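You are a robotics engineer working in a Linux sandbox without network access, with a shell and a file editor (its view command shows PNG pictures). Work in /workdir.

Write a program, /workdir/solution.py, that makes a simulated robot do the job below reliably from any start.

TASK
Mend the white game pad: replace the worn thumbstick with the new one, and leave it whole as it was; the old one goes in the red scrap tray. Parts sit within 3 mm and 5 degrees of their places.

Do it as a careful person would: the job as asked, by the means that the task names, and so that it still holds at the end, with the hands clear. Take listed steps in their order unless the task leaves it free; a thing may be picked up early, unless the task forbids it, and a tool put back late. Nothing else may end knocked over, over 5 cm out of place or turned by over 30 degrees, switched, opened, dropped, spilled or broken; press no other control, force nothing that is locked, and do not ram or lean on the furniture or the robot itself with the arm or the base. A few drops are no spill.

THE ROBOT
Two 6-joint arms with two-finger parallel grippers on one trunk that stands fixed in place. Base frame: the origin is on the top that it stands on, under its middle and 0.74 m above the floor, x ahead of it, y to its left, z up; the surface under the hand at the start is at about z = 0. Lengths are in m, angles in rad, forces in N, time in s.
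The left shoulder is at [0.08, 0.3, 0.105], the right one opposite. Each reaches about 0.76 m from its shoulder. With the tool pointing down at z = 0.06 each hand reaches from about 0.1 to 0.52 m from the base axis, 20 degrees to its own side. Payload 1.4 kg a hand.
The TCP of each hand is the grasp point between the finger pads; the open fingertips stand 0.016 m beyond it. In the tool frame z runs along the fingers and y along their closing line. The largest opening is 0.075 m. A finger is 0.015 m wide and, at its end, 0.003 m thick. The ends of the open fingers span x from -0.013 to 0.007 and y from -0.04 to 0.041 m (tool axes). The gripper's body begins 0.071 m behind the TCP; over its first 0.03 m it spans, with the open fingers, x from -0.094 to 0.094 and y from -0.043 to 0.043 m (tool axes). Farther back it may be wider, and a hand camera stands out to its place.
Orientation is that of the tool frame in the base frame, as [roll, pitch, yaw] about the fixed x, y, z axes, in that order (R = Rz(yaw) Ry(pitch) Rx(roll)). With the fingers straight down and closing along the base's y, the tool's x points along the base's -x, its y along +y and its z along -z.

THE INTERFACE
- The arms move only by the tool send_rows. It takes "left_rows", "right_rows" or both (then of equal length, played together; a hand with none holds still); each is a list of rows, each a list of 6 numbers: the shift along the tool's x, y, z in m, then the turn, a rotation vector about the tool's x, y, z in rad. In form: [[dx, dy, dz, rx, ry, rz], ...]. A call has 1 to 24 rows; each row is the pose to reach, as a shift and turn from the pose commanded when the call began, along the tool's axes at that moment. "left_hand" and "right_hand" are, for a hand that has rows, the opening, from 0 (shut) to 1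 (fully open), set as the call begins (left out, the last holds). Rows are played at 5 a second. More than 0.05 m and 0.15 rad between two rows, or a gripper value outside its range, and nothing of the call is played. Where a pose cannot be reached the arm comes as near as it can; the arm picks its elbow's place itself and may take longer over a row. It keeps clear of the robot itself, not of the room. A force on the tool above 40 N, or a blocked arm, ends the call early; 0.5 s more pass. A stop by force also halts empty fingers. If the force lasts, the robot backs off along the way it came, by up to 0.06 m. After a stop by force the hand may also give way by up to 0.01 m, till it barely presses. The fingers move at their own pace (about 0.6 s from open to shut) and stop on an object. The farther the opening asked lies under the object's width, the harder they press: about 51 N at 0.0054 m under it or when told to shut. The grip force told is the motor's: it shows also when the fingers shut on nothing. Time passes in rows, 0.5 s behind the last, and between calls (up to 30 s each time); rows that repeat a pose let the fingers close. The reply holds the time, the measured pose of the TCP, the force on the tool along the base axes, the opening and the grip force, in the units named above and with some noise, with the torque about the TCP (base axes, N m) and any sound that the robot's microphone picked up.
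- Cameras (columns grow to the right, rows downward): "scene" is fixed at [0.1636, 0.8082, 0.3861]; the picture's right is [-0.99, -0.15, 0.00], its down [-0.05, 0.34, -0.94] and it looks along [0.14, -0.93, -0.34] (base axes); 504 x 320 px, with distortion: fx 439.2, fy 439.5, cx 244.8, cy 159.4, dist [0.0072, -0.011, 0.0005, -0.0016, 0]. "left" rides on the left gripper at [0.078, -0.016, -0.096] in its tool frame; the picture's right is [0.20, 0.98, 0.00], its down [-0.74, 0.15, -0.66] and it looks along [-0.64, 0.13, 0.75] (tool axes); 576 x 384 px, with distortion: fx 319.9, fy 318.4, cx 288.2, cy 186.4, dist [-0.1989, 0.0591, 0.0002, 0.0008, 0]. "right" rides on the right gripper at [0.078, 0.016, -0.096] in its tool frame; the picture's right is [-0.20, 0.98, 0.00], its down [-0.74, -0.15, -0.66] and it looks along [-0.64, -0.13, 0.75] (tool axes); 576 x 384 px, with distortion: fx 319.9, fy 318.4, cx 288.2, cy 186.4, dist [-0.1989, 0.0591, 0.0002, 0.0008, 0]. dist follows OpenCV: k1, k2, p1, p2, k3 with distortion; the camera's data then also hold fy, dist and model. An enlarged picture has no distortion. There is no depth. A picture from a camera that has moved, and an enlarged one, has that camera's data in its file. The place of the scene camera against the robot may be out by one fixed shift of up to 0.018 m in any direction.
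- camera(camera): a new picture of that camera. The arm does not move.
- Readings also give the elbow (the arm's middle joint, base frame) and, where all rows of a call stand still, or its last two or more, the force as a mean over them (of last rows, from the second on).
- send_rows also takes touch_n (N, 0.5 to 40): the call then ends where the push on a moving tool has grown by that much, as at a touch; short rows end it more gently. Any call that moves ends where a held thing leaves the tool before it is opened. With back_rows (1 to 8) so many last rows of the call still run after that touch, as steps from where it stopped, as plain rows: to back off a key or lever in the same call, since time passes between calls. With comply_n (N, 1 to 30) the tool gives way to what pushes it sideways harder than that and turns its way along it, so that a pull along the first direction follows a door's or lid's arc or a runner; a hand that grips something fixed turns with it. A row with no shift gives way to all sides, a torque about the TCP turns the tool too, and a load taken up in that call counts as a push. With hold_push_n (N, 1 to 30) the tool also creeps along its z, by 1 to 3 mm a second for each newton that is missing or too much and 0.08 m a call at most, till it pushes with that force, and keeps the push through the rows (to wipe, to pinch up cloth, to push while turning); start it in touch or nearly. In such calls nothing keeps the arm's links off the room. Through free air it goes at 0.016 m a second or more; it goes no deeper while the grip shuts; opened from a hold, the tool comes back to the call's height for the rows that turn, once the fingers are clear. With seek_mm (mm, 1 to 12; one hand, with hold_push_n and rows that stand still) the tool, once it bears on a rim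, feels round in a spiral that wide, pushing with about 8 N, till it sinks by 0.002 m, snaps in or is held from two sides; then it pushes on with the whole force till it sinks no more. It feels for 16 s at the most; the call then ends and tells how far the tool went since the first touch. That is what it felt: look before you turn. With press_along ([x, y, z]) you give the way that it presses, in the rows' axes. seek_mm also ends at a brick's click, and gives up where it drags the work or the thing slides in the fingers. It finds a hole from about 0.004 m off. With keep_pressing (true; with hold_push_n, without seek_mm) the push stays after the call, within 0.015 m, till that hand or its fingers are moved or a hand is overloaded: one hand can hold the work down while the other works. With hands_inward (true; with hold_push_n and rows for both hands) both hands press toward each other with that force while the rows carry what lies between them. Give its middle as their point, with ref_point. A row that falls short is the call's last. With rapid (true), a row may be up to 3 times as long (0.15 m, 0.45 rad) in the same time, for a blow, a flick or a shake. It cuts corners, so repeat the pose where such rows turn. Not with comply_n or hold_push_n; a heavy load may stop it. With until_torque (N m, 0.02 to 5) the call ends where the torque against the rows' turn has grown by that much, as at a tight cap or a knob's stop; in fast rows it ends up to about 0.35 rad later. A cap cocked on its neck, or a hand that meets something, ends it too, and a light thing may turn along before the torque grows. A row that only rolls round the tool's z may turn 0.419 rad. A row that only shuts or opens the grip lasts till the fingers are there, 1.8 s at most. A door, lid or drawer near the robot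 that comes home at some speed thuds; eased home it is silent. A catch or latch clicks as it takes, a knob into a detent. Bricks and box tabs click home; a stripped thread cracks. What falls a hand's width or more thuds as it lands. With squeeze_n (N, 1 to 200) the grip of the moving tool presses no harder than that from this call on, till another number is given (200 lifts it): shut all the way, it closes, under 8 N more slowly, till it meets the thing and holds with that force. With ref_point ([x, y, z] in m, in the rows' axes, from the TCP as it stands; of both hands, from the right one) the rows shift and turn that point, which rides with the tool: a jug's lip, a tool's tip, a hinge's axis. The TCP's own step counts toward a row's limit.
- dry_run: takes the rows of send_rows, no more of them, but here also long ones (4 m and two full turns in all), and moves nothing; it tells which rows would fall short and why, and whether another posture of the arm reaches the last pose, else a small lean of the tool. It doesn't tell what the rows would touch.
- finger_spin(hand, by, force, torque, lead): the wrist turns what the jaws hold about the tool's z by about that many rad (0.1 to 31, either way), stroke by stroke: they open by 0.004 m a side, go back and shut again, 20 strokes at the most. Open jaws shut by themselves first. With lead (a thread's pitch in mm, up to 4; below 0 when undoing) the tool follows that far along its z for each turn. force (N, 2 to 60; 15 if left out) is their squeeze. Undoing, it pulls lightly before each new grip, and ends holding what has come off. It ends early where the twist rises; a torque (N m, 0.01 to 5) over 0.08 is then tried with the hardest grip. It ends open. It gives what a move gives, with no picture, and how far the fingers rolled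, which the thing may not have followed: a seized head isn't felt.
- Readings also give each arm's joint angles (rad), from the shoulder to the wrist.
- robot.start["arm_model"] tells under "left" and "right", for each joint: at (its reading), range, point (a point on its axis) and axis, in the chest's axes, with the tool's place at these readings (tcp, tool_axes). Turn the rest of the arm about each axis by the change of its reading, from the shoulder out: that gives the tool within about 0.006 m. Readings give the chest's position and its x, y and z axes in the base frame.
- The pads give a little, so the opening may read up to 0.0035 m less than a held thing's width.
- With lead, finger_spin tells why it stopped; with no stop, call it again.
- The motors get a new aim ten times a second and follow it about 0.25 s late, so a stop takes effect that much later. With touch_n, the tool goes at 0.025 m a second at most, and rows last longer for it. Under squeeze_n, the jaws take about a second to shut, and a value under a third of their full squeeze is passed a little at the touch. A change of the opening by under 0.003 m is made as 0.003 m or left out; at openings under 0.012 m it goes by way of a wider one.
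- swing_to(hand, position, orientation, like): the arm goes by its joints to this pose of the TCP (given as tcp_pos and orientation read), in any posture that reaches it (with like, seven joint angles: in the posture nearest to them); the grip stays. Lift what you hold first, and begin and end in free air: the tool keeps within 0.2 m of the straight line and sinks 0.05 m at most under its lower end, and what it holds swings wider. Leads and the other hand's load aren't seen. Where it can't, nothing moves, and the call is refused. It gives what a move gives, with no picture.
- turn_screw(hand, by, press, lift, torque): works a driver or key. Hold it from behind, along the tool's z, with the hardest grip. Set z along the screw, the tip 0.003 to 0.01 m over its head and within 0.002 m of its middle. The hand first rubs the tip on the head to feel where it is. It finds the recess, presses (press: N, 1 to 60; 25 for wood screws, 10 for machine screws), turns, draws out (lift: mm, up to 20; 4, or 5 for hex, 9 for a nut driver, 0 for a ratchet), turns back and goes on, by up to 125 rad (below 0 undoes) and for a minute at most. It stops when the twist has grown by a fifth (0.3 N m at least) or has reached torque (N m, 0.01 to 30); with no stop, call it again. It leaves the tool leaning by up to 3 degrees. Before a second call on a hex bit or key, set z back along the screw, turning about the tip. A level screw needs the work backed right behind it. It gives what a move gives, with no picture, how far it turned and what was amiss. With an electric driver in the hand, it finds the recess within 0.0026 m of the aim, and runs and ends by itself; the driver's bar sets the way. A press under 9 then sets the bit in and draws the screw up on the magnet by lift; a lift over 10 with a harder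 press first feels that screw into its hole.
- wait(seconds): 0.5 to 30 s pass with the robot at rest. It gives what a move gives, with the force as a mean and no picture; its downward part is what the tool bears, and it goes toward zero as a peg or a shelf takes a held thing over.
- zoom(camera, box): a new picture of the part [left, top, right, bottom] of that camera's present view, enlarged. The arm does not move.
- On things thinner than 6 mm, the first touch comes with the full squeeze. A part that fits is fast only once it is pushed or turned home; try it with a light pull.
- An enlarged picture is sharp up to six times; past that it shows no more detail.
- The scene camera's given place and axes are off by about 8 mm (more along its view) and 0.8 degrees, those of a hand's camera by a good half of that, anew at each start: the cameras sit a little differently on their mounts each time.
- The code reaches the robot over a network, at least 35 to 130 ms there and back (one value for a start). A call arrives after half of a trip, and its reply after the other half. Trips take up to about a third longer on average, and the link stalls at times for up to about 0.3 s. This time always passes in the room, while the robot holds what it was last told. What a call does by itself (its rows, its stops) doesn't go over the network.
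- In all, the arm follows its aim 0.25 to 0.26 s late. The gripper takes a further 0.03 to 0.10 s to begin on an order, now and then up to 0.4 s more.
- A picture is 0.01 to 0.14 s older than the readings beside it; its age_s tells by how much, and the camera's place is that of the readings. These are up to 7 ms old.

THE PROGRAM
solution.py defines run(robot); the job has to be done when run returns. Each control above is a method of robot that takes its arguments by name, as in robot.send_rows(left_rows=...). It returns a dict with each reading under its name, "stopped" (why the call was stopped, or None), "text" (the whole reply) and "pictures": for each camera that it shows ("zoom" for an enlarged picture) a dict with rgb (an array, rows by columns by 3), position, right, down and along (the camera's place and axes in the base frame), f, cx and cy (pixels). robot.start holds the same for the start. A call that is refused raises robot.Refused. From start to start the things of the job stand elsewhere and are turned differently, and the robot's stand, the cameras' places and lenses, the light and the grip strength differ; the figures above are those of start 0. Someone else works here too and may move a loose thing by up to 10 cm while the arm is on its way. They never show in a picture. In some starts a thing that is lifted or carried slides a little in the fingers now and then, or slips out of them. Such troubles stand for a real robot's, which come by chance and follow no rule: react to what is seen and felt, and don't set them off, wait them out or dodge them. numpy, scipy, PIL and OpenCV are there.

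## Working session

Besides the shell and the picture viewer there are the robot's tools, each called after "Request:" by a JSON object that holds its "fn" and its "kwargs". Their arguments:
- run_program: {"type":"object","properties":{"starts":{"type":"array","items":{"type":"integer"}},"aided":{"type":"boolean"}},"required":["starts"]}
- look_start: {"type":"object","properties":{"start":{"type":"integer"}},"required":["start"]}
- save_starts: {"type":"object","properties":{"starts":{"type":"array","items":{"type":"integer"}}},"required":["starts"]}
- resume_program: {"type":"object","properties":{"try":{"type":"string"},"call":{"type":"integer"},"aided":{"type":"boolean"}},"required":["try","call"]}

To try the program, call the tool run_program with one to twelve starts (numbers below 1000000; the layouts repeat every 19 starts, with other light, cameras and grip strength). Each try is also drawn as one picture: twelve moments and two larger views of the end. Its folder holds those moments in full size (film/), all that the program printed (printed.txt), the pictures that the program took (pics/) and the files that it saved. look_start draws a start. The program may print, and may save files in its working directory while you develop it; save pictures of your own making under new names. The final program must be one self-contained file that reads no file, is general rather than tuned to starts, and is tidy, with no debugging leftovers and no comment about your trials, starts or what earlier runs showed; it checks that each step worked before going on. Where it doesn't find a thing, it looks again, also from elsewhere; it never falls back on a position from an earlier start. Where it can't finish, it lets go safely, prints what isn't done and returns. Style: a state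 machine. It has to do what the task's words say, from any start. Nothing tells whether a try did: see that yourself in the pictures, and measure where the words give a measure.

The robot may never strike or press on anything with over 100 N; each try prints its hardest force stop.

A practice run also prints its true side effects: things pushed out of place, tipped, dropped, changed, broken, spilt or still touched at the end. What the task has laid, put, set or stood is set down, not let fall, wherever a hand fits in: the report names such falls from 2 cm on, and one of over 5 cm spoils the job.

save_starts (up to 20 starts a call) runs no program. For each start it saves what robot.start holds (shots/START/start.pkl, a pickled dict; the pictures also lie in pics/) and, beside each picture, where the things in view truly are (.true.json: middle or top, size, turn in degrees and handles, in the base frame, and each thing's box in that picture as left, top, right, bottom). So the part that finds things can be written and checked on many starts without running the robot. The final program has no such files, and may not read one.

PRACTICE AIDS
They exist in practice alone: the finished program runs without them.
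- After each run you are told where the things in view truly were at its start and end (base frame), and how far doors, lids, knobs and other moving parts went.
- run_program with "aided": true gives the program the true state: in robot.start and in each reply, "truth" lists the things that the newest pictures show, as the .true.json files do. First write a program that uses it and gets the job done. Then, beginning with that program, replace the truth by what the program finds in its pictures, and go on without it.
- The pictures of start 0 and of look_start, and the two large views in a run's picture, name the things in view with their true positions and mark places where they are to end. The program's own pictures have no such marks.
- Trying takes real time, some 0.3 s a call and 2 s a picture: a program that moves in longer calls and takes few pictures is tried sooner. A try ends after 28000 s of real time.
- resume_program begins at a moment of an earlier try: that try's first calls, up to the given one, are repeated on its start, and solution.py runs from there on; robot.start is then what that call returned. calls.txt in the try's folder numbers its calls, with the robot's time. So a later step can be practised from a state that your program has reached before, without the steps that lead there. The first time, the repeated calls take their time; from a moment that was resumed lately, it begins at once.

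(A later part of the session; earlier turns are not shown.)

```bash
cd /workdir && cat src/c_parts.py src/d_view.py
```

```text
# --------------------------------------------------------------------------
# The parts, each with its origin at the level of its underside.  The pad's
# frame lies on the mat under the face plate: x to the disc, y off the grips.
# --------------------------------------------------------------------------
STICK_PLACES = [(-26, -7), (26, -7)]
POST_PLACES = [(-51, 9), (51, 9)]
LOCK_PLACE = (0, 8)


def body_shape():
    shape = Shape()
    corners, radii = [(34.05, -28.95), (49.6, -80.6), (86.2, -80.3), (67.95, 28.85)], [6.2, 16.5, 16.4, 12]
    outline = polygon(corners + [(-x, y) for x, y in corners[::-1]], radii + radii[::-1], 2.5)
    shape.loft(outline, wall(0, 14, 3.75, 2.7), DARK, foot=False)
    shape.paint(oblong(120, 49, step=2), 14.3, GREEN)
    shape.loft(circle(3.1, *LOCK_PLACE, 24), [(0, 14.3), (0, 30.8), (1.25, 33)], LIGHT)
    for side, stick, post in zip((-1, 1), STICK_PLACES, POST_PLACES):
        shape.block(oblong(28, 38, 13, 62 * side, -56), 14, 26)
        shape.block(oblong(3, 50, 0.1, 62 * side), 14, 21)
        shape.loft(oblong(27.7, 7.2, 1.5, 44 * side, 31.2), wall(1.6, 12.2, 2.6, 2.6), DARK, foot=False)
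        shape.loft(circle(3.62, *post, 24), [(0, 14.3), (0, 43.5), (1.25, 45.4)], LIGHT)
        outer, inner = (oblong(size, size, 0.05, *stick, 1.2) for size in (29.1, 27))
        shape.loft(outer, wall(14.3, 19.6), LIGHT, solid=False)
        shape.loft(hole(inner), wall(14.3, 19.6), LIGHT, crease=LIGHT, foot=False, solid=False)
        shape.block(outer, 14, 19.6, [inner])
    return shape


def plate_shape():
    shape = Shape()
    outline = oblong(131.5, 57.6, 4.8, step=2.5)
    shape.loft(outline, wall(0, 26, 2.5), ANY, solid=False)
    holes = [circle(10.6, *place) for place in STICK_PLACES] + [circle(4.42, *place, 24) for place in POST_PLACES]
    for ring in holes:
        shape.loft(hole(ring), wall(24, 26), LIGHT, crease=LIGHT, foot=False, solid=False)
    shape.block(outline, 24, 26, holes, shrink=2.8)
    shape.block(outline, 0, 24, [oblong(127, 53, 4)], shrink=0.4)
    for x in (-11, 11):
        shape.paint(oblong(9.2, 4.3, 0.3, x, 16.05, 1), 26.3, DARK)
    return shape


def bracket_shape():
    shape = Shape()
    outline = oblong(84, 43.6, y=-2.7, step=2)
    holes = [circle(10, *place) for place in STICK_PLACES] + [circle(3.9, *LOCK_PLACE, 24)]
    for ring in [outline] + [hole(ring) for ring in holes]:
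        shape.loft(ring, wall(6.3, 8), ANY, crease=ANY, foot=False, solid=False)
    shape.block(outline, 6.3, 8, holes)
    for y in (-23.7, 18.3):
        shape.block(oblong(84.6, 2.2, y=y), 0, 7)
    return shape


def cap_shape():
    shape = Shape()
    shape.loft(circle(6.5, count=64), wall(0, 9.2, 0.8), ORANGE)
    return shape


def cap_marks():
    """The groove under its lid and the hole in its underside."""
    shape = Shape()
    points, normals = circle(6.55, count=64)
    ring, out = np.c_[points, np.full(64, 6.7)], np.c_[normals, np.zeros(64)]
    shape.add(ring, np.roll(ring, -1, 0), out, out, -UP, DARK, DARK)
    shape.paint(circle(3.2), 0, DARK, pose(rotation=rot((PI, 0, 0))))
    return shape


def stick_shape(worn):
    shape = Shape()
    shape.loft(oblong(24.2, 24.2, step=1), wall(0, 10.4), ANY, crease=ANY)
    for k in range(4):
        side = pose(rotation=rot((0, 0, k * PI / 2)) @ rot((PI / 2, 0, 0)))
        shape.paint(oblong(13.7, 4.35, y=7.45, step=0.7), 12.1, TEAL, side)
    shape.loft(circle(7.42, count=32), wall(10.4, 11.5), DARK)
    shape.loft(circle(3, count=24), wall(16, 32.1), DARK, foot=False)
    shape.loft(circle(8.47), wall(32.1, 41.05, 1.75), ANY if worn else DARK, foot=False)
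    if not worn:
        shape.paint(circle(6.42), 41.35, TEAL)
        shape.paint(hole(circle(4.5)), 41.35, TEAL)
    return shape


def disc_shape():
    shape = Shape()
    shape.loft(circle(11.8), wall(0, 9.3, 1.6), BLUE)
    for x, y in circle(6.92, count=4)[0]:
        shape.loft(circle(3.78, x, y, 20), wall(9.3, 10.4), YELLOW)
    return shape


def cross_shape():
    shape = Shape()
    arm = [(11.3, -3.75, 0), (11.3, 3.75, 0), (4.5, 3.75, 0), (3.75, 4.5, 0)]
    corners = np.vstack([apply(flat(0, 0, 0, k * PI / 2), arm)[:, :2] for k in range(4)])
    shape.loft(polygon(corners, [0.4, 0.4, 0.05, 0.05] * 4, 1), wall(0, 9.7, 0.4), DARK)
    return shape


def tray_shape():
    shape = Shape()
    outer, inner = oblong(101, 91, 8, step=2.5), oblong(95, 85, 5, step=2.5)
    shape.loft(outer, wall(0, 25, 1.5), RED, solid=False)
    shape.block(outer, 0, 25, [inner], shrink=1.5)
    shape.block(outer, 0, 4)
    return shape


def fingertip_shape(width):
    """Those edges of the open fingers that stand out against the mat, in the tool's frame."""
    shape = Shape()
    for side in (-1, 1):
        mirror = np.array([1, side, 1])
        for start, end, faces, out, count in (
                ((6.25, 3.35, 13.3), (6.28, 5.3, 2.2), ((1, 0, 0), (-1, 0, 0)), (0, 1, 0), 12),
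                ((6.5, 1.25, 16), (6.5, 2.35, 16), ((1, 0, 0), (-1, 0, 0)), (0, 0, 1), 4),
                ((3.9, 0, 16), (-3.7, 0, 16), ((0, -1, 0), (0, 0, 1)), (0, -1, 0.2), 8),
                ((-7.5, 0, 13.4), (-26.6, 0.27, -8.7), ((0, -1, 0), (-1, 0, 0)), (0, -1, 0), 12)):
            line = (np.linspace(start, end, count + 1) + (0, width / 2, 0)) * mirror
            shape.add(line[:-1], line[1:], faces[0] * mirror, faces[1] * mirror, out * mirror, DARK, -1)
    return shape


# Corners (x, y outwards from the inner face, z) of convex bodies that hold one finger and its rail.
FINGER_BODIES = [
    [(x, y, z) for z, xs, thick in ((16, (6.5, -5.5), 3), (0, (6.5, -19.5), 5.7), (-12, (10, -30), 8))
     for x in xs for y in (0, thick)],
    [(x, y, z) for z, xs, thick in ((-5, (8, -24), 6.5), (-60, (24, -70), 25)) for x in xs for y in (0, thick)],
    [(x, y, z) for x in (12, -94) for y in (-40, 30) for z in (-60, -90)]]
FINGER_LENGTH = 16.0  # from the TCP to the fingertips


@functools.lru_cache(64)
def hand_points(opening):
    """Points all over the fingers and the front of the gripper's body, in the tool's frame."""
    rears = {0: -6, 2: -8, 5: -10, 9: -14, 14: -18, 20: -24, 28: -32, 38: -45, 48: -60, 56: -77, 63: -94}
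    fingers = [(x, side * (opening / 2 + y), FINGER_LENGTH - back) for back, rear in rears.items()
               for x in np.linspace(rear, 7 + 0.2 * max(back - 16, 0), 7)
               for y in np.linspace(0, 3.3 + 0.17 * back + 0.16 * max(back - 21, 0), 3) for side in (-1, 1)]
    return np.array(fingers + list(itertools.product(np.linspace(-94, 94, 13), (-43, -21, 0, 21, 43), (-71,))))


class Part:
    """A thing of the job: how it looks, how it is held, and how it goes onto the pad."""

    def __init__(self, name, shape, folds, grip=(0, 0, 0), yaw=0.0, width=0, opening=75, waist=4.8, deeper=0.0,
                 seat=None, entries=(), hold=None, push_yaw=0.0, spot=None, marks=Shape()):
        self.name, self.shape = name, shape
        self.marked = shape + marks  # with faint edges that tell which way up it lies
        self.folds = folds  # how often it looks the same in one turn
        self.grasp = pointing_down(grip, yaw)  # the tool in the part's frame
        self.width, self.opening = width, opening
        self.waist = waist  # height of the middle of the faces that are gripped
        self.deeper = deeper  # the fingers reach this much farther down where it is on its seat
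        self.seat = seat  # its pose in the pad's frame
        self.entries = entries  # heights over the seat: where it meets a post or socket, and where it is past that
        self.hold = hold  # push fits only: where the pad is held down while it is pulled off
        self.push_yaw = push_yaw  # push fits only: how the hand is turned to press it home
        self.spot = spot  # where it is best laid aside
        self.low, self.high = shape.edges[:, :3].min(0) * (1, 1, 0), shape.edges[:, :3].max(0)
        self.middle, self.long = (self.low + self.high) / 2, self.high[0] > 30

    def corners(self, margin=0.0):
        return np.array(list(itertools.product(*zip(self.low - margin, self.high + margin))))

    def lowest(self, frame):
        """The height of its lowest point in a pose."""
        points = self.corners() if self.long else self.shape.edges[:, :3]
        return apply(frame, points)[:, 2].min()

    def plan(self, z=0.0):
        """Points all over its plan."""
        xs, ys = (np.linspace(a, b, int((b - a) / 15) + 2) for a, b in zip(self.low[:2], self.high[:2]))
        return np.array(list(itertools.product(xs, ys, (z,))))

    def footprint(self):
        """Its plan, and where the open fingers stand beside it."""
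        fingers = [(x, side * (self.opening / 2 + 8), self.grasp[2, 3]) for x in (-15, 5) for side in (-1, 1)]
        return np.vstack([self.plan(), apply(self.grasp, fingers)])

    def gaps(self, frame, points):
        """Level distances of points from this part where it stands or lies."""
        into = inv(levelled(frame))
        corners, local = apply(into @ frame, self.corners())[:, :2], apply(into, points)[:, :2]
        return np.linalg.norm(np.maximum(corners.min(0) - local, local - corners.max(0)).clip(0), axis=1)

    def pinches(self):
        """Each pair of faces that the fingers can take it by: a pose between them, y across, and their distance."""
        if not self.long:
            yaws = np.arange(0, 360, 90 if self is CROSS else 15) * DEG
            return [(pointing_down((0, 0, self.waist), yaw), self.width) for yaw in yaws]
        pinches = [(pointing_down((x * self.high[0], self.middle[1], self.waist)), self.width)
                   for x in np.linspace(-0.8, 0.8, 9)]
        pinches += [(pose((0, y, self.middle[2]), rot((PI / 2, 0, 0))), self.high[2])
                    for y in (self.low[1] + 4, self.high[1] - 4)]
        return [(pinch @ flat(0, 0, 0, yaw), width) for pinch, width in pinches for yaw in (0, PI)]


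# Where a fingertip holds the pad down (x, y, z), and how far its hand then leans away.
ON_PLATE, ON_GRIP = (0, -19, 40, 55 * DEG), (-62, -55, 31, 46 * DEG)
CROSS = Part("direction cross", cross_shape(), 4, (-2.5, 0, 18.5), width=22.2, opening=36,
             seat=flat(*POST_PLACES[0], 40), entries=[(5.4, 1.5)], hold=ON_PLATE, spot=(255, 185))
DISC = Part("button disc", disc_shape(), 4, (0, 0, 18.5), width=22.7, opening=38,
            seat=flat(*POST_PLACES[1], 40), entries=[(5.4, 1.5)], hold=ON_PLATE, spot=(275, 245))
PLATE = Part("face plate", plate_shape(), 1, (0, 0, 24), width=57.3, waist=16,
             seat=flat(0, 0, 14), entries=[(17.1, 13), (7.4, 3)], hold=ON_GRIP,
             push_yaw=PI / 2, spot=(380, 190))
CAP = Part("lock cap", cap_shape(), 24, (0, 1, 18.5), PI / 2, width=12, opening=25,
           seat=flat(*LOCK_PLACE, 27), entries=[(6, 1.3)], hold=ON_GRIP,
           push_yaw=PI / 2, spot=(280, 305), marks=cap_marks())
BRACKET = Part("stick bracket", bracket_shape(), 1, (0, -2.7, 16.7), width=43, opening=58, waist=4, deeper=3,
               seat=flat(0, 0, 19), entries=[(29.8, 21.5), (7.7, 2.8)], spot=(385, 295))
WORN, SOUND, NEW = (
    Part(name, stick_shape(name.startswith("worn")), 4, (0, 0, 46), width=15.8, opening=32, waist=36.5,
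         entries=[(5.6, 3)], spot=spot)
    for name, spot in (("worn thumbstick", (265, -10)), ("sound thumbstick", (250, 130)),
                       ("new thumbstick", (230, -50))))
PAD = Part("game pad", body_shape(), 1, (0, 0, 21), width=57.5, waist=10)
PAD.high[2] = 56
TRAY = Part("scrap tray", tray_shape(), 2)
THINGS = {CROSS, DISC, PLATE, CAP, BRACKET, WORN, SOUND, NEW, PAD, TRAY}


# --------------------------------------------------------------------------
# Pictures, and fitting edge models to them.
# --------------------------------------------------------------------------
# How the colour changes from outside to inside of an edge, by look (R, G, B).
CONTRASTS = np.array([(0, 0, 0), (-.33, -.34, -.33), (.33, .34, .33), (-.9, .7, .6), (.6, .5, -1.),
                      (-1., -.2, .7), (.9, -.45, -.75), (-.5, .1, -.5), (1., -.7, -.5)])


class View:
    """An enlarged (so undistorted) picture with its camera's pose in some frame."""

    def __init__(self, picture, camera, cover=()):
        self.rgb = picture["rgb"]
        self.image = cv2.GaussianBlur(self.rgb.astype(np.float32), (0, 0), 0.8)
        self.focal = float(picture["f"])
        self.centre = np.array([picture["cx"], picture["cy"]], float) - 0.5
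        self.size = np.array(self.rgb.shape[1::-1])
        self.camera = camera
        self.cover = cover  # convex bodies in front, in the camera's frame

    def project(self, local):
        return local[..., :2] / np.maximum(local[..., 2:], 1.0) * self.focal + self.centre

    def pixels(self, points):
        return self.project(apply(inv(self.camera), points))

    def rays(self, pixels):
        pixels = np.asarray(pixels, float)
        local = np.concatenate([(pixels - self.centre) / self.focal, np.ones_like(pixels[..., :1])], -1)
        return unit(local @ self.camera[:3, :3].T)

    def on_level(self, pixels, z):
        rays = self.rays(pixels)
        return self.camera[:3, 3] + rays * (z - self.camera[2, 3]) / np.minimum(rays[..., 2:], -1e-3)

    def spans(self, local, margin):
        """Which points (camera frame) lie in the picture."""
        pixels = self.project(local)
        return ((pixels > margin) & (pixels < self.size - 1 - margin)).all(1) & (local[:, 2] > 20)

    def shows(self, local):
        """Which points (camera frame) lie in the picture and not behind the fingers."""
        seen = self.spans(local, 4)
        for planes in (body.equations - (0, 0, 0, 1.0) for body in self.cover):
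            slope = local @ planes[:, :3].T
            limit = -planes[:, 3] / np.where(np.abs(slope) < 1e-9, 1e-9, slope)
            enter = np.where(slope < 0, limit, 0).max(1)
            leave = np.where(slope >= 0, limit, 1).min(1).clip(None, 1)
            seen &= enter >= leave
        return seen

    def sample(self, pixels, image=None):
        pixels = np.ascontiguousarray(pixels, np.float32)
        return cv2.remap(self.image if image is None else image, pixels, None, cv2.INTER_LINEAR,
                         borderMode=cv2.BORDER_REPLICATE)


class Trace:
    """The contour of a shape as one view should show it."""

    def __init__(self, view, shape, frame, others=None):
        self.view = view
        eye = view.camera[:3, 3]
        index, looks = shape.contour(apply(inv(frame), eye))
        points = shape.edges[index, :3]
        keep = view.shows(apply(inv(view.camera) @ frame, points))
        if others is not None:
            keep &= ~others.hides(apply(frame, points), eye)
        self.index, self.looks = index[keep], looks[keep]
        self.edges = shape.edges[self.index]
        into = inv(view.camera) @ frame
        points = self.edges[:, :3]
        self.local = apply(into, points)
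        self.pixels = self.view.project(self.local)
        along = self.view.project(apply(into, points + 0.1 * self.edges[:, 3:6])) - self.pixels
        out = self.view.project(apply(into, points + 0.1 * self.edges[:, 12:15])) - self.pixels
        normals = unit(along[:, ::-1] * (1, -1))
        self.normals = normals * np.where(np.sum(normals * out, 1) < 0, -1, 1)[:, None]
        self.lengths = np.minimum(np.linalg.norm(along, axis=1) * 10 * self.edges[:, 15], 12)
        # A contour that runs all one way, as of a thing seen edge on, counts for little.
        least, most = np.linalg.eigvalsh(self.normals.T @ (self.normals * self.lengths[:, None]))
        shown = self.edges[:, 15].sum() / max(shape.edges[index, 15].sum(), 1e-6)
        self.share = shown * min(4 * least / (most + 1e-6), 1)

    def jacobian(self, frame):
        """Change of each piece's place along its normal with a twist in the shape's frame."""
        depth = self.local[:, 2:]
        gradient = np.c_[self.normals, -np.sum(self.normals * self.local[:, :2] / depth, 1)]
        gradient = (gradient * self.view.focal / depth) @ (inv(self.view.camera) @ frame)[:3, :3]
        return np.c_[gradient, np.cross(self.edges[:, :3], gradient)]

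    def responses(self, reach):
        """Edge strength across each piece, raw and as a share of the brightness there."""
        steps = np.arange(-reach - 2, reach + 3)
        across = self.pixels[:, None] + self.normals[:, None] * steps[:, None]
        side = self.normals[:, None, ::-1] * (1.3, -1.3)
        colours = sum(self.view.sample(across + k * side) for k in (-1, 0, 1)) / 3
        change = (colours[:, :-2] - colours[:, 2:]) / 2
        raw = np.where((self.looks == ANY)[:, None], np.sqrt(np.mean(change ** 2, 2)),
                       np.einsum("nkc,nc->nk", change, CONTRASTS[self.looks]))
        shaded = np.isin(self.looks, (ORANGE, BLUE))  # in deep shade these are just dark
        raw[shaded] = np.maximum(raw[shaded], 0.5 * change[shaded] @ CONTRASTS[DARK])
        return raw, raw / (colours[:, 1:-1].mean(2) + 45)

    def measure(self, reach):
        """Offset of the likeliest edge from each piece, and how clear that edge is (0 to 1)."""
        raw, share = self.responses(reach)
        before, middle, after = raw[:, :-2], raw[:, 1:-1], raw[:, 2:]
        steps = np.arange(-reach, reach + 1)
        clear = np.tanh(np.maximum(share[:, 1:-1] - 0.006, 0) / 0.06)
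        clear *= (middle >= before) & (middle > after)
        best = np.argmax(clear * np.exp(-0.7 * (steps / reach) ** 2), 1)
        pick = np.arange(len(best)), best
        bend = np.minimum(before[pick] - 2 * middle[pick] + after[pick], -1e-6)
        fine = np.clip((before[pick] - after[pick]) / (2 * bend), -0.5, 0.5)
        return steps[best] + fine, clear[pick]


class Fit:
    """A fitted pose, its covariance, how much of its contour shows, and how well the picture bears that out."""

    def __init__(self, frame, covariance, share=0.0, score=0.0):
        self.frame, self.covariance, self.share, self.score = frame, covariance, share, score
        self.proof = score * min(share / 0.7, 1)


def best(fits):
    return max(fits, key=lambda fit: fit.score, default=Fit(None, None))


def refine(view, shape, frame, centre, covariance, others=None):
    """Moves a shape's pose onto the edges in a view; the covariance holds it near `centre`."""
    prior = np.linalg.inv(covariance)
    for reach in (10, 7, 5, 3, 3, 2):
        trace = Trace(view, shape, frame, others)
        if len(trace.index) < 12:
            return Fit(frame, covariance)
        offsets, clear = trace.measure(reach)
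        slopes, lengths = trace.jacobian(frame), trace.lengths
        drift, step = twist(inv(centre) @ frame), np.zeros(6)
        for scale in (0.6, 0.45, 0.3, 0.3):
            error = (offsets - slopes @ step) / (scale * reach)
            weight = clear * lengths / 12 / (1 + error ** 2) ** 2 / max(0.3 * reach, 1.2) ** 2
            normal = slopes.T @ (slopes * weight[:, None]) + prior
            step = np.linalg.solve(normal, slopes.T @ (offsets * weight) - prior @ drift)
        frame = frame @ from_twist(step)
    support = np.minimum(clear * 2, 1) * np.exp(-((offsets - slopes @ step) / 1.3) ** 2)
    return Fit(frame, np.linalg.inv(normal), trace.share, support @ lengths / lengths.sum())


def edge_maps(view, shrink):
    """Coarse edge strength along x and y for every look."""
    small = cv2.resize(view.image, None, fx=1 / shrink, fy=1 / shrink, interpolation=cv2.INTER_AREA)
    small = cv2.GaussianBlur(small, (0, 0), 0.7)
    level = small.mean(2, keepdims=True) + 45
    slopes = [cv2.Sobel(small, cv2.CV_32F, *order, scale=-1 / 8) / level for order in ((1, 0), (0, 1))]
    contrasts = np.vstack([CONTRASTS[LIGHT], CONTRASTS[1:]]).astype(np.float32)
    maps = np.stack([s @ contrasts.T for s in slopes], -1)
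    strength = np.linalg.norm(maps, axis=-1, keepdims=True) + 1e-6
    free = np.ones(small.shape[:2], np.uint8)
    for body in view.cover:
        cv2.fillConvexPoly(free, cv2.convexHull(np.int32(view.project(body.points) / shrink)), 0)
    return maps / strength * np.tanh(np.maximum(strength - 0.008, 0) / 0.08) * free[..., None, None]


def search(view, shape, frames, reach, others=None, shrink=3, keep=3):
    """Slides each pose across the picture by up to `reach` mm; the best matches first."""
    border = 70
    maps = np.pad(edge_maps(view, shrink), ((border, border + 1), (border, border + 1), (0, 0), (0, 0)))
    maps = np.ascontiguousarray(maps.transpose(2, 3, 0, 1))
    shape, found = shape.thinned(1600), []
    for frame in frames:
        trace = Trace(view, shape, frame, others)
        if len(trace.index) < 12:
            continue
        pick = np.unique(np.linspace(0, len(trace.index) - 1, 130).astype(int))
        depth = np.median(trace.local[:, 2])
        span = int(np.clip(reach * view.focal / depth / shrink, 1, border))
        u, v = np.round((trace.pixels[pick] + 0.5) / shrink - 0.5).astype(int).T + border - span
        looks, normals = trace.looks[pick], trace.normals[pick].astype(np.float32)
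        windows = np.lib.stride_tricks.sliding_window_view(maps, (2 * span + 1,) * 2, (2, 3))[looks, :, v, u]
        match = np.einsum("nk,nkij->nij", normals, windows)
        match = np.where((looks == ANY)[:, None, None], 0.7 * match * match, match * np.abs(match.clip(-0.5)))
        score = match.sum(0) / (len(pick) + 15) * min(trace.share / 0.7, 1)
        v, u = np.unravel_index(np.argmax(score), score.shape)
        slide = np.array([u - span, v - span, 0]) * shrink * depth / view.focal
        found.append((score[v, u], shifted(frame, view.camera[:3, :3] @ slide)))
    return [frame for _, frame in sorted(found, key=lambda item: -item[0])[:keep]]
```

```bash
cd /workdir && cat src/e_arm.py
```

```text
# --------------------------------------------------------------------------
# The arms.  Their joints are springs with dry friction, and their readings
# are off by some degrees: moves are planned in joint space with the friction
# allowed for, and every sighting of a thing lying flat corrects the readings.
# The world is the base frame, lifted to the top of the mat.
# --------------------------------------------------------------------------
MAT_TOP = 6.0
STIFFNESS = np.array([80, 80, 80, 10, 10, 10]) * 1000.0  # N mm / rad
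FRICTION = np.array([9.5, 25, 19, 24, 18, 16]) / 1000  # lag of a moving link behind its aim, rad
PLAY = np.array([3, 2, 1, 3, 2.5, 1.2]) / 1000  # a motor leads its link by up to this
PLAY_RATE = np.array([0.75, 0.08, 0.05, 0.12, 0.15, 0.09])
RUN_UP = np.array([8, -20, -25, 26, 16, 16]) / 1000  # moves every joint, but the tool only upwards
STRAY = 8.0  # however the joints are off, the TCP truly lies about so near to where it is read
SHOULDER = np.eye(6)[1]  # this joint alone moves a hand near the mat almost plumb


class Trouble(Exception):
    """Something did not go as planned; the message says what."""


class Stopped(Trouble):
    """The robot ended a move early."""


class Chain:
    """Forward and inverse kinematics of one arm."""

    JOINTS = [0, 1, 3, 4, 5, 6]

    def __init__(self, model, chest):
        origin = np.array(chest) * 1000 - (0, 0, MAT_TOP)
        self.rest = np.array(model["at"])[self.JOINTS]
        self.low, self.high = np.array(model["range"])[self.JOINTS].T
        self.points = np.array(model["point"])[self.JOINTS] * 1000 + origin
        self.axes = unit(np.array(model["axis"])[self.JOINTS])
        axes = Rotation.from_matrix(np.array(model["tool_axes"]).T).as_matrix()
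        self.tool = pose(np.array(model["tcp"]) * 1000 + origin, axes)

    def motion(self, joints):
        """The tool's pose, and its shift and turn (base axes) for each joint."""
        frame, axes, points = np.eye(4), np.empty((6, 3)), np.empty((6, 3))
        for i, (axis, point) in enumerate(zip(self.axes, self.points)):
            axes[i], points[i] = frame[:3, :3] @ axis, apply(frame, point)
            turn = rot(axis * (joints[i] - self.rest[i]))
            frame = frame @ pose(point - turn @ point, turn)
        frame = frame @ self.tool
        return frame, np.vstack([np.cross(axes, frame[:3, 3] - points).T, axes.T])

    def forward(self, joints):
        return self.motion(joints)[0]

    def solve(self, target, joints):
        """Joint angles for a pose, found from those given; None if there are none."""
        scale = np.array([1, 1, 1, 200, 200, 200])
        for _ in range(40):
            frame, slopes = self.motion(joints)
            error = scale * np.r_[target[:3, 3] - frame[:3, 3], rotvec(target[:3, :3] @ frame[:3, :3].T)]
            if np.abs(error).max() < 0.01:
                return joints
            slopes = slopes * scale[:, None]
            step = np.linalg.solve(slopes.T @ slopes + 4 * np.eye(6), slopes.T @ error)
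            joints = joints + step * min(1, 0.4 / np.abs(step).max())
        return None

    def seed(self, target):
        """The resting posture, turned towards a pose."""
        joints = self.rest.copy()
        way = target[:2, 3] - self.points[0, :2]
        joints[0] = np.arctan2(way[1], way[0]) * self.axes[0, 2]
        frame, slopes = self.motion(joints)
        joints[5] += yaw_of(target @ inv(frame)) * np.sign(slopes[5, 5])
        return joints

    def margin(self, joints):
        return min((joints - self.low).min(), (self.high - joints).min())


class Arm:
    """One arm with its gripper and camera."""

    def __init__(self, robot, side, listener):
        self.robot, self.side, self.listener = robot, side, listener
        self.chain = Chain(robot.start["arm_model"][side], robot.start["chest position"])
        self.read(robot.start)
        self.aim = self.joints.copy()  # joint angles of the pose last commanded
        self.aim_known = False
        self.sag, self.friction = np.zeros(6), FRICTION  # a sliding joint's aim less its reading: sag +- friction
        self.bias = np.zeros(6)  # true less read joint angles, here
        self.doubt = np.diag(np.full(6, 0.04 ** 2))  # covariance of the bias
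        picture = robot.start["pictures"][side]
        self.lens = {key: picture[key] for key in ("f", "cx", "cy", "dist")}
        self.lens["size"] = np.array(picture["rgb"].shape[1::-1], float)
        axes = Rotation.from_matrix(np.c_[picture["right"], picture["down"], picture["along"]])
        camera = pose(np.array(picture["position"]) * 1000 - (0, 0, MAT_TOP), axes.as_matrix())
        self.mount = inv(self.chain.forward(self.joints)) @ camera
        self.calibrated = False

    def read(self, reply):
        axes = Rotation.from_euler("xyz", reply[self.side + "_orientation"]).as_matrix()
        tool = pose(np.array(reply[self.side + "_tcp_pos"]) * 1000 - (0, 0, MAT_TOP), axes)
        joints = np.array(reply[self.side + "_joint angles"])[Chain.JOINTS]
        finer = self.chain.solve(tool, joints)
        self.joints = joints if finer is None else finer
        self.width = reply[self.side + "_grip_width"] * 1000

    def call(self, control, **arguments):
        """Makes the robot move, and takes in its reply."""
        try:
            reply = control(**arguments)
        except self.robot.Refused as refusal:
            raise Trouble(f"a move of the {self.side} arm was refused: {refusal}")
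        before, lines = self.joints, reply["text"].splitlines()
        self.read(reply)
        self.listener(reply)
        way = np.abs(self.joints - before)
        growth = 0.0015 + 0.15 * np.minimum(way, 0.1) + 0.1 * way[1:4].max() ** 0.5 * min(way.max(), 0.1)
        self.doubt = self.doubt + spread(*growth)
        excess = np.sqrt(np.maximum(np.diag(self.doubt) / 0.04 ** 2, 1))
        self.doubt = self.doubt / np.outer(excess, excess)
        reason = reply["stopped"] or next((line for line in lines if "out of reach" in line), None)
        if reason:
            self.halt(reply)
            raise Stopped(f"the {self.side} arm was stopped: {reason}")

    def halt(self, reply):
        """After a stop the aim lies about where the arm is."""
        self.read(reply)
        self.aim, self.aim_known = self.joints.copy(), False

    @property
    def links(self):
        """The best guess of the true joint angles."""
        return self.joints + self.bias - np.clip(PLAY_RATE * (self.aim - self.joints), -PLAY, PLAY)

    @property
    def tool(self):
        return self.chain.forward(self.links)

    def joints_for(self, target, margin=0.05):
        """True joint angles for a pose, or None if it is out of reach."""
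        links = self.chain.solve(target, self.chain.seed(target))
        return links if links is not None and self.chain.margin(links - self.bias) > margin else None

    def reaches(self, target, margin=0.07):
        return self.joints_for(shifted(target, 8 * UP), margin) is not None

    def nearly(self, target):
        """True joint angles for a pose, the tool leaning outwards as far as it must to get there."""
        axis = np.cross(unit(np.r_[target[:2, 3] - self.chain.points[0, :2], 0]), UP)
        for margin, lean in itertools.product((0.05, 0.0), np.arange(0, 26, 2) * DEG):
            links = self.joints_for(pose(target[:3, 3], rot(axis * lean) @ target[:3, :3]), margin)
            if links is not None:
                return links
        raise Trouble(f"the {self.side} arm cannot reach {np.round(target[:3, 3])}")

    # ---- moving ----

    def play(self, aims, opening=None, **options):
        """Sends joint aims as rows, with more rows between them where a step is too long."""
        joints = [self.aim]
        for after in np.clip(aims, self.chain.low + 0.015, self.chain.high - 0.015):
            shift, turn = distance(self.chain.forward(joints[-1]), self.chain.forward(after))
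            joints += list(np.linspace(joints[-1], after, int(max(shift / 45, turn / 0.135)) + 2)[1:])
        if opening is not None:
            options[self.side + "_hand"] = float(np.clip(opening / 75, 0, 1))
        for first in range(1, len(joints), 24):
            start, batch = inv(self.chain.forward(self.aim)), joints[first:first + 24]
            rows = np.array([twist(start @ self.chain.forward(j)) for j in batch]) / (1000, 1000, 1000, 1, 1, 1)
            self.call(self.robot.send_rows, **{self.side + "_rows": rows.round(7).tolist()}, **options)
            self.aim = batch[-1]

    def aim_for(self, links, ways=0.0):
        """The aim that brings the links to these angles, each joint sliding its way (+1, -1, or 0 at ease)."""
        return links - self.bias + self.sag + ways * self.friction

    def follow(self, path, opening=None):
        """Takes the links along a list of true joint angles; gives each joint's last stretch in one direction."""
        before, stretch, aims = self.links, np.zeros(6), []
        for links in path:
            step = np.where(np.abs(links - before) > 0.0008, links - before, 0)
            turning = (step != 0) & (step * stretch <= 0)
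            stretch = np.where(turning, step, stretch + step)
            if turning.any():
                aims.append(self.aim_for(before, np.sign(stretch) * np.where(turning, 0.7, 1)))
            before = before + step
            aims.append(self.aim_for(before, np.sign(stretch)))
        self.play(aims + aims[-1:], opening)
        return stretch

    def adapt(self, links, ways, gain):
        """Learns the lead that joints need when they slide these ways, from where they have stopped."""
        step = gain * np.clip(links - self.links, -0.015, 0.015) * np.abs(ways) / 2
        self.sag = (self.sag + step).clip(-0.025, 0.025)
        self.friction = (self.friction + ways * step).clip(0.4 * FRICTION, 1.8 * FRICTION)

    def route(self, *targets, step=25.0):
        """True joint angles along straight lines from here through these poses."""
        path = []
        for start, target in zip((self.tool,) + targets, targets):
            shift, turn = distance(start, target)
            count = int(max(shift / step, turn / 0.11)) + 1
            path += [self.nearly(between(start, target, (i + 1) / count)) for i in range(count)]
        return path

    def go(self, *targets, step=25.0, opening=None):
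        """Goes straight from pose to pose, slowing down at the end; does not stay much too low."""
        path = [self.links] + self.route(*targets, step=step)
        path = path[1:-1] + [path[-1] + rest * (path[-2] - path[-1]) for rest in (0.4, 0.1, 0)]
        for _ in range(3):
            rising = self.follow(path, opening) * np.sign(RUN_UP) > 0.008
            self.adapt(path[-1], rising * np.sign(RUN_UP), 0.6)
            if self.tool[2, 3] > targets[-1][2, 3] - 4:
                break
            path = path[-1:]

    def land(self, links, run_up=1.0, lead_in=None):
        """Comes down to these angles with all joints sliding the same way as ever."""
        before, ways = self.links, -np.sign(RUN_UP)
        path = lead_in or [before + run_up * RUN_UP]
        self.follow(path + [links + rest * run_up * RUN_UP for rest in (1, 0.5, 0.2, 0.05, 0)])
        self.adapt(links, ways, 0.45)
        # A joint that was past its goal, and still is, may have stuck in the run-up.
        stuck = np.minimum((before - links) * ways, (self.links - links) * ways) > 0.003
        self.adapt(links, -ways * stuck, 0.6)

    def dipped(self, links, drop):
        """These joint angles, with the shoulder alone turned so that the tool is that much lower."""
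        return links - SHOULDER * drop / self.chain.motion(links)[1][2, 1]

    def dip(self, drop):
        """Sinks (or rises) by the shoulder alone; friction keeps the other joints where they are."""
        links, aims = self.links, []
        for share in np.r_[np.linspace(0, 1, int(abs(drop) / 3) + 2), 1]:
            aims.append(np.where(SHOULDER, self.aim_for(self.dipped(links, share * drop), np.sign(drop)), self.aim))
        self.play(aims)

    def creep_up(self, way):
        """Rises by the shoulder alone, step by step, so as not to overshoot."""
        height = self.tool[2, 3] + way
        for _ in range(12):
            short = height - self.tool[2, 3]
            if short > 1.5:
                self.play([self.dipped(self.aim, -share * short) for share in (0.35, 0.7, 1, 1)])

    def touch_down(self, dips=4):
        """Sinks until something bears the hand or its load."""
        for _ in range(dips):
            height = self.tool[2, 3]
            self.dip(8)
            if height - self.tool[2, 3] < 5:
                return self.strain(self.links, (-2, 0, 0))
        raise Trouble(f"the {self.side} hand finds nothing to bear on")

    def resync(self):
        """In free air: commands the present pose outright, so that the aim is known again."""
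        aim = self.aim_for(self.links)
        target = self.chain.forward(aim)
        try:
            self.call(self.robot.swing_to, hand=self.side, position=((target[:3, 3] + MAT_TOP * UP) / 1000).tolist(),
                      orientation=Rotation.from_matrix(target[:3, :3]).as_euler("xyz").tolist(),
                      like=np.insert(aim, 2, 0).tolist())
        except Trouble:
            return  # too near the other arm for a swing; the aim is nearly right as it is
        self.aim, self.aim_known = aim, True

    def grip(self, opening, squeeze=200):
        """Opens or shuts the fingers, with the arm at ease."""
        self.play([self.aim_for(self.links)])
        try:
            self.play([self.aim] * (3 if opening else 6), opening, squeeze_n=squeeze)
        except Stopped:
            self.play([self.aim] * 4, opening, squeeze_n=squeeze)

    def strain(self, links, forces):
        """Makes the tool, held at these angles, pull upwards (or push) with one force after another."""
        give = self.chain.motion(links)[1][2] / STIFFNESS
        aims = []
        for force in forces:
            # The other joints get a little less, so that their friction holds them when the part gives.
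            shares = np.where(SHOULDER, force, np.sign(force) * max(abs(force) - 3, 0))
            aims.append(self.aim_for(links, -np.sign(force) * SHOULDER) + shares * give)
        self.play(aims)

    # ---- seeing ----

    def cover(self):
        bodies = [(np.array(body) + (0, self.width / 2, 0)) * (1, side, 1)
                  for body in FINGER_BODIES for side in (-1, 1)]
        return [ConvexHull(apply(inv(self.mount), body)) for body in bodies]

    def picture(self, points=None, most=5.0):
        """An undistorted picture, enlarged as far as these world points allow."""
        self.rein_in()
        lens, size = self.lens, self.lens["size"]
        box = np.r_[0, 0, size]
        if points is not None:
            local = apply(inv(self.tool @ self.mount), points)
            plane = (local[:, :2] / np.maximum(local[:, 2:], 20)).clip(-1.2, 1.2)
            square = np.minimum(np.sum(plane ** 2, 1, keepdims=True), 1.8)
            plane *= 1 + lens["dist"][0] * square + lens["dist"][1] * square ** 2
            pixels = (plane * lens["f"] + (lens["cx"], lens["cy"])).clip(0, size)
            half = np.clip((np.ptp(pixels, axis=0) / size).max(), 1 / most, 1) * size / 2
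            middle = ((pixels.min(0) + pixels.max(0)) / 2).clip(half, size - half)
            box = np.r_[middle - half, middle + half]
        reply = self.robot.zoom(camera=self.side, box=box.tolist())
        self.listener(reply)
        return View(reply["pictures"]["zoom"], self.tool @ self.mount, self.cover())

    def calibrate(self):
        """Finds the camera's true place on the hand from the open fingertips; tells whether it has."""
        tips = [(x, y, z) for x, z in ((12, 22), (-28, -10), (12, 0)) for y in (-50, 50)]
        view = self.picture(apply(self.tool, tips))
        view.camera, view.cover = self.mount, ()
        shape, covariance = fingertip_shape(75), spread(7, 7, 7, 0.006, 0.006, 0.006)
        depths = [pose(depth * self.mount[:3, 2]) for depth in np.arange(-21, 22, 1.5)]
        starts = search(view, shape, depths, 15, shrink=2, keep=4)
        fit = best(refine(view, shape, start, np.eye(4), covariance) for start in starts)
        if fit.score > 0.65:
            self.mount, self.calibrated = inv(fit.frame) @ self.mount, True
        return self.calibrated

    def rein_in(self):
        """Keeps the bias, and the doubt about it, to what shifts the TCP by no more than is likely."""
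        slopes = self.chain.motion(self.joints)[1][:3]
        variances, ways = np.linalg.eigh(slopes @ self.doubt @ slopes.T)
        slopes = ways.T @ slopes
        gain = self.doubt @ slopes.T * np.maximum(variances - STRAY ** 2, 0) / variances ** 2
        shift = slopes @ self.bias
        self.bias = self.bias - gain @ (shift - shift.clip(-1.5 * STRAY, 1.5 * STRAY))
        self.doubt = self.doubt - gain @ slopes @ self.doubt

    def sway(self, frame):
        """How a thing seems to move, in its own frame, with an error in each joint's bias."""
        tool, slopes = self.chain.motion(self.links)
        shift = slopes[:3] + np.cross(slopes[3:].T, frame[:3, 3] - tool[:3, 3]).T
        return -np.vstack([frame[:3, :3].T @ shift, frame[:3, :3].T @ slopes[3:]])

    def expect(self, frame, play, turn):
        """Covariance of the seeming pose of a thing on the mat whose place is known to play and turn."""
        sway, axes = self.sway(frame), np.kron(np.eye(2), frame[:3, :3])
        return sway @ self.doubt @ sway.T + axes.T @ spread(play, play, 0.2, 0.002, 0.002, turn) @ axes

    def learn(self, fit, guess, covariance):
        """Corrects the bias from the fit of a thing on the mat, and gives that thing's pose."""
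        seen = inv(self.tool) @ fit.frame
        gain = self.doubt @ self.sway(guess).T @ np.linalg.inv(covariance)
        self.bias = self.bias + gain @ twist(inv(guess) @ fit.frame)
        self.doubt = self.doubt - gain @ (covariance - fit.covariance) @ gain.T
        return self.tool @ seen
```

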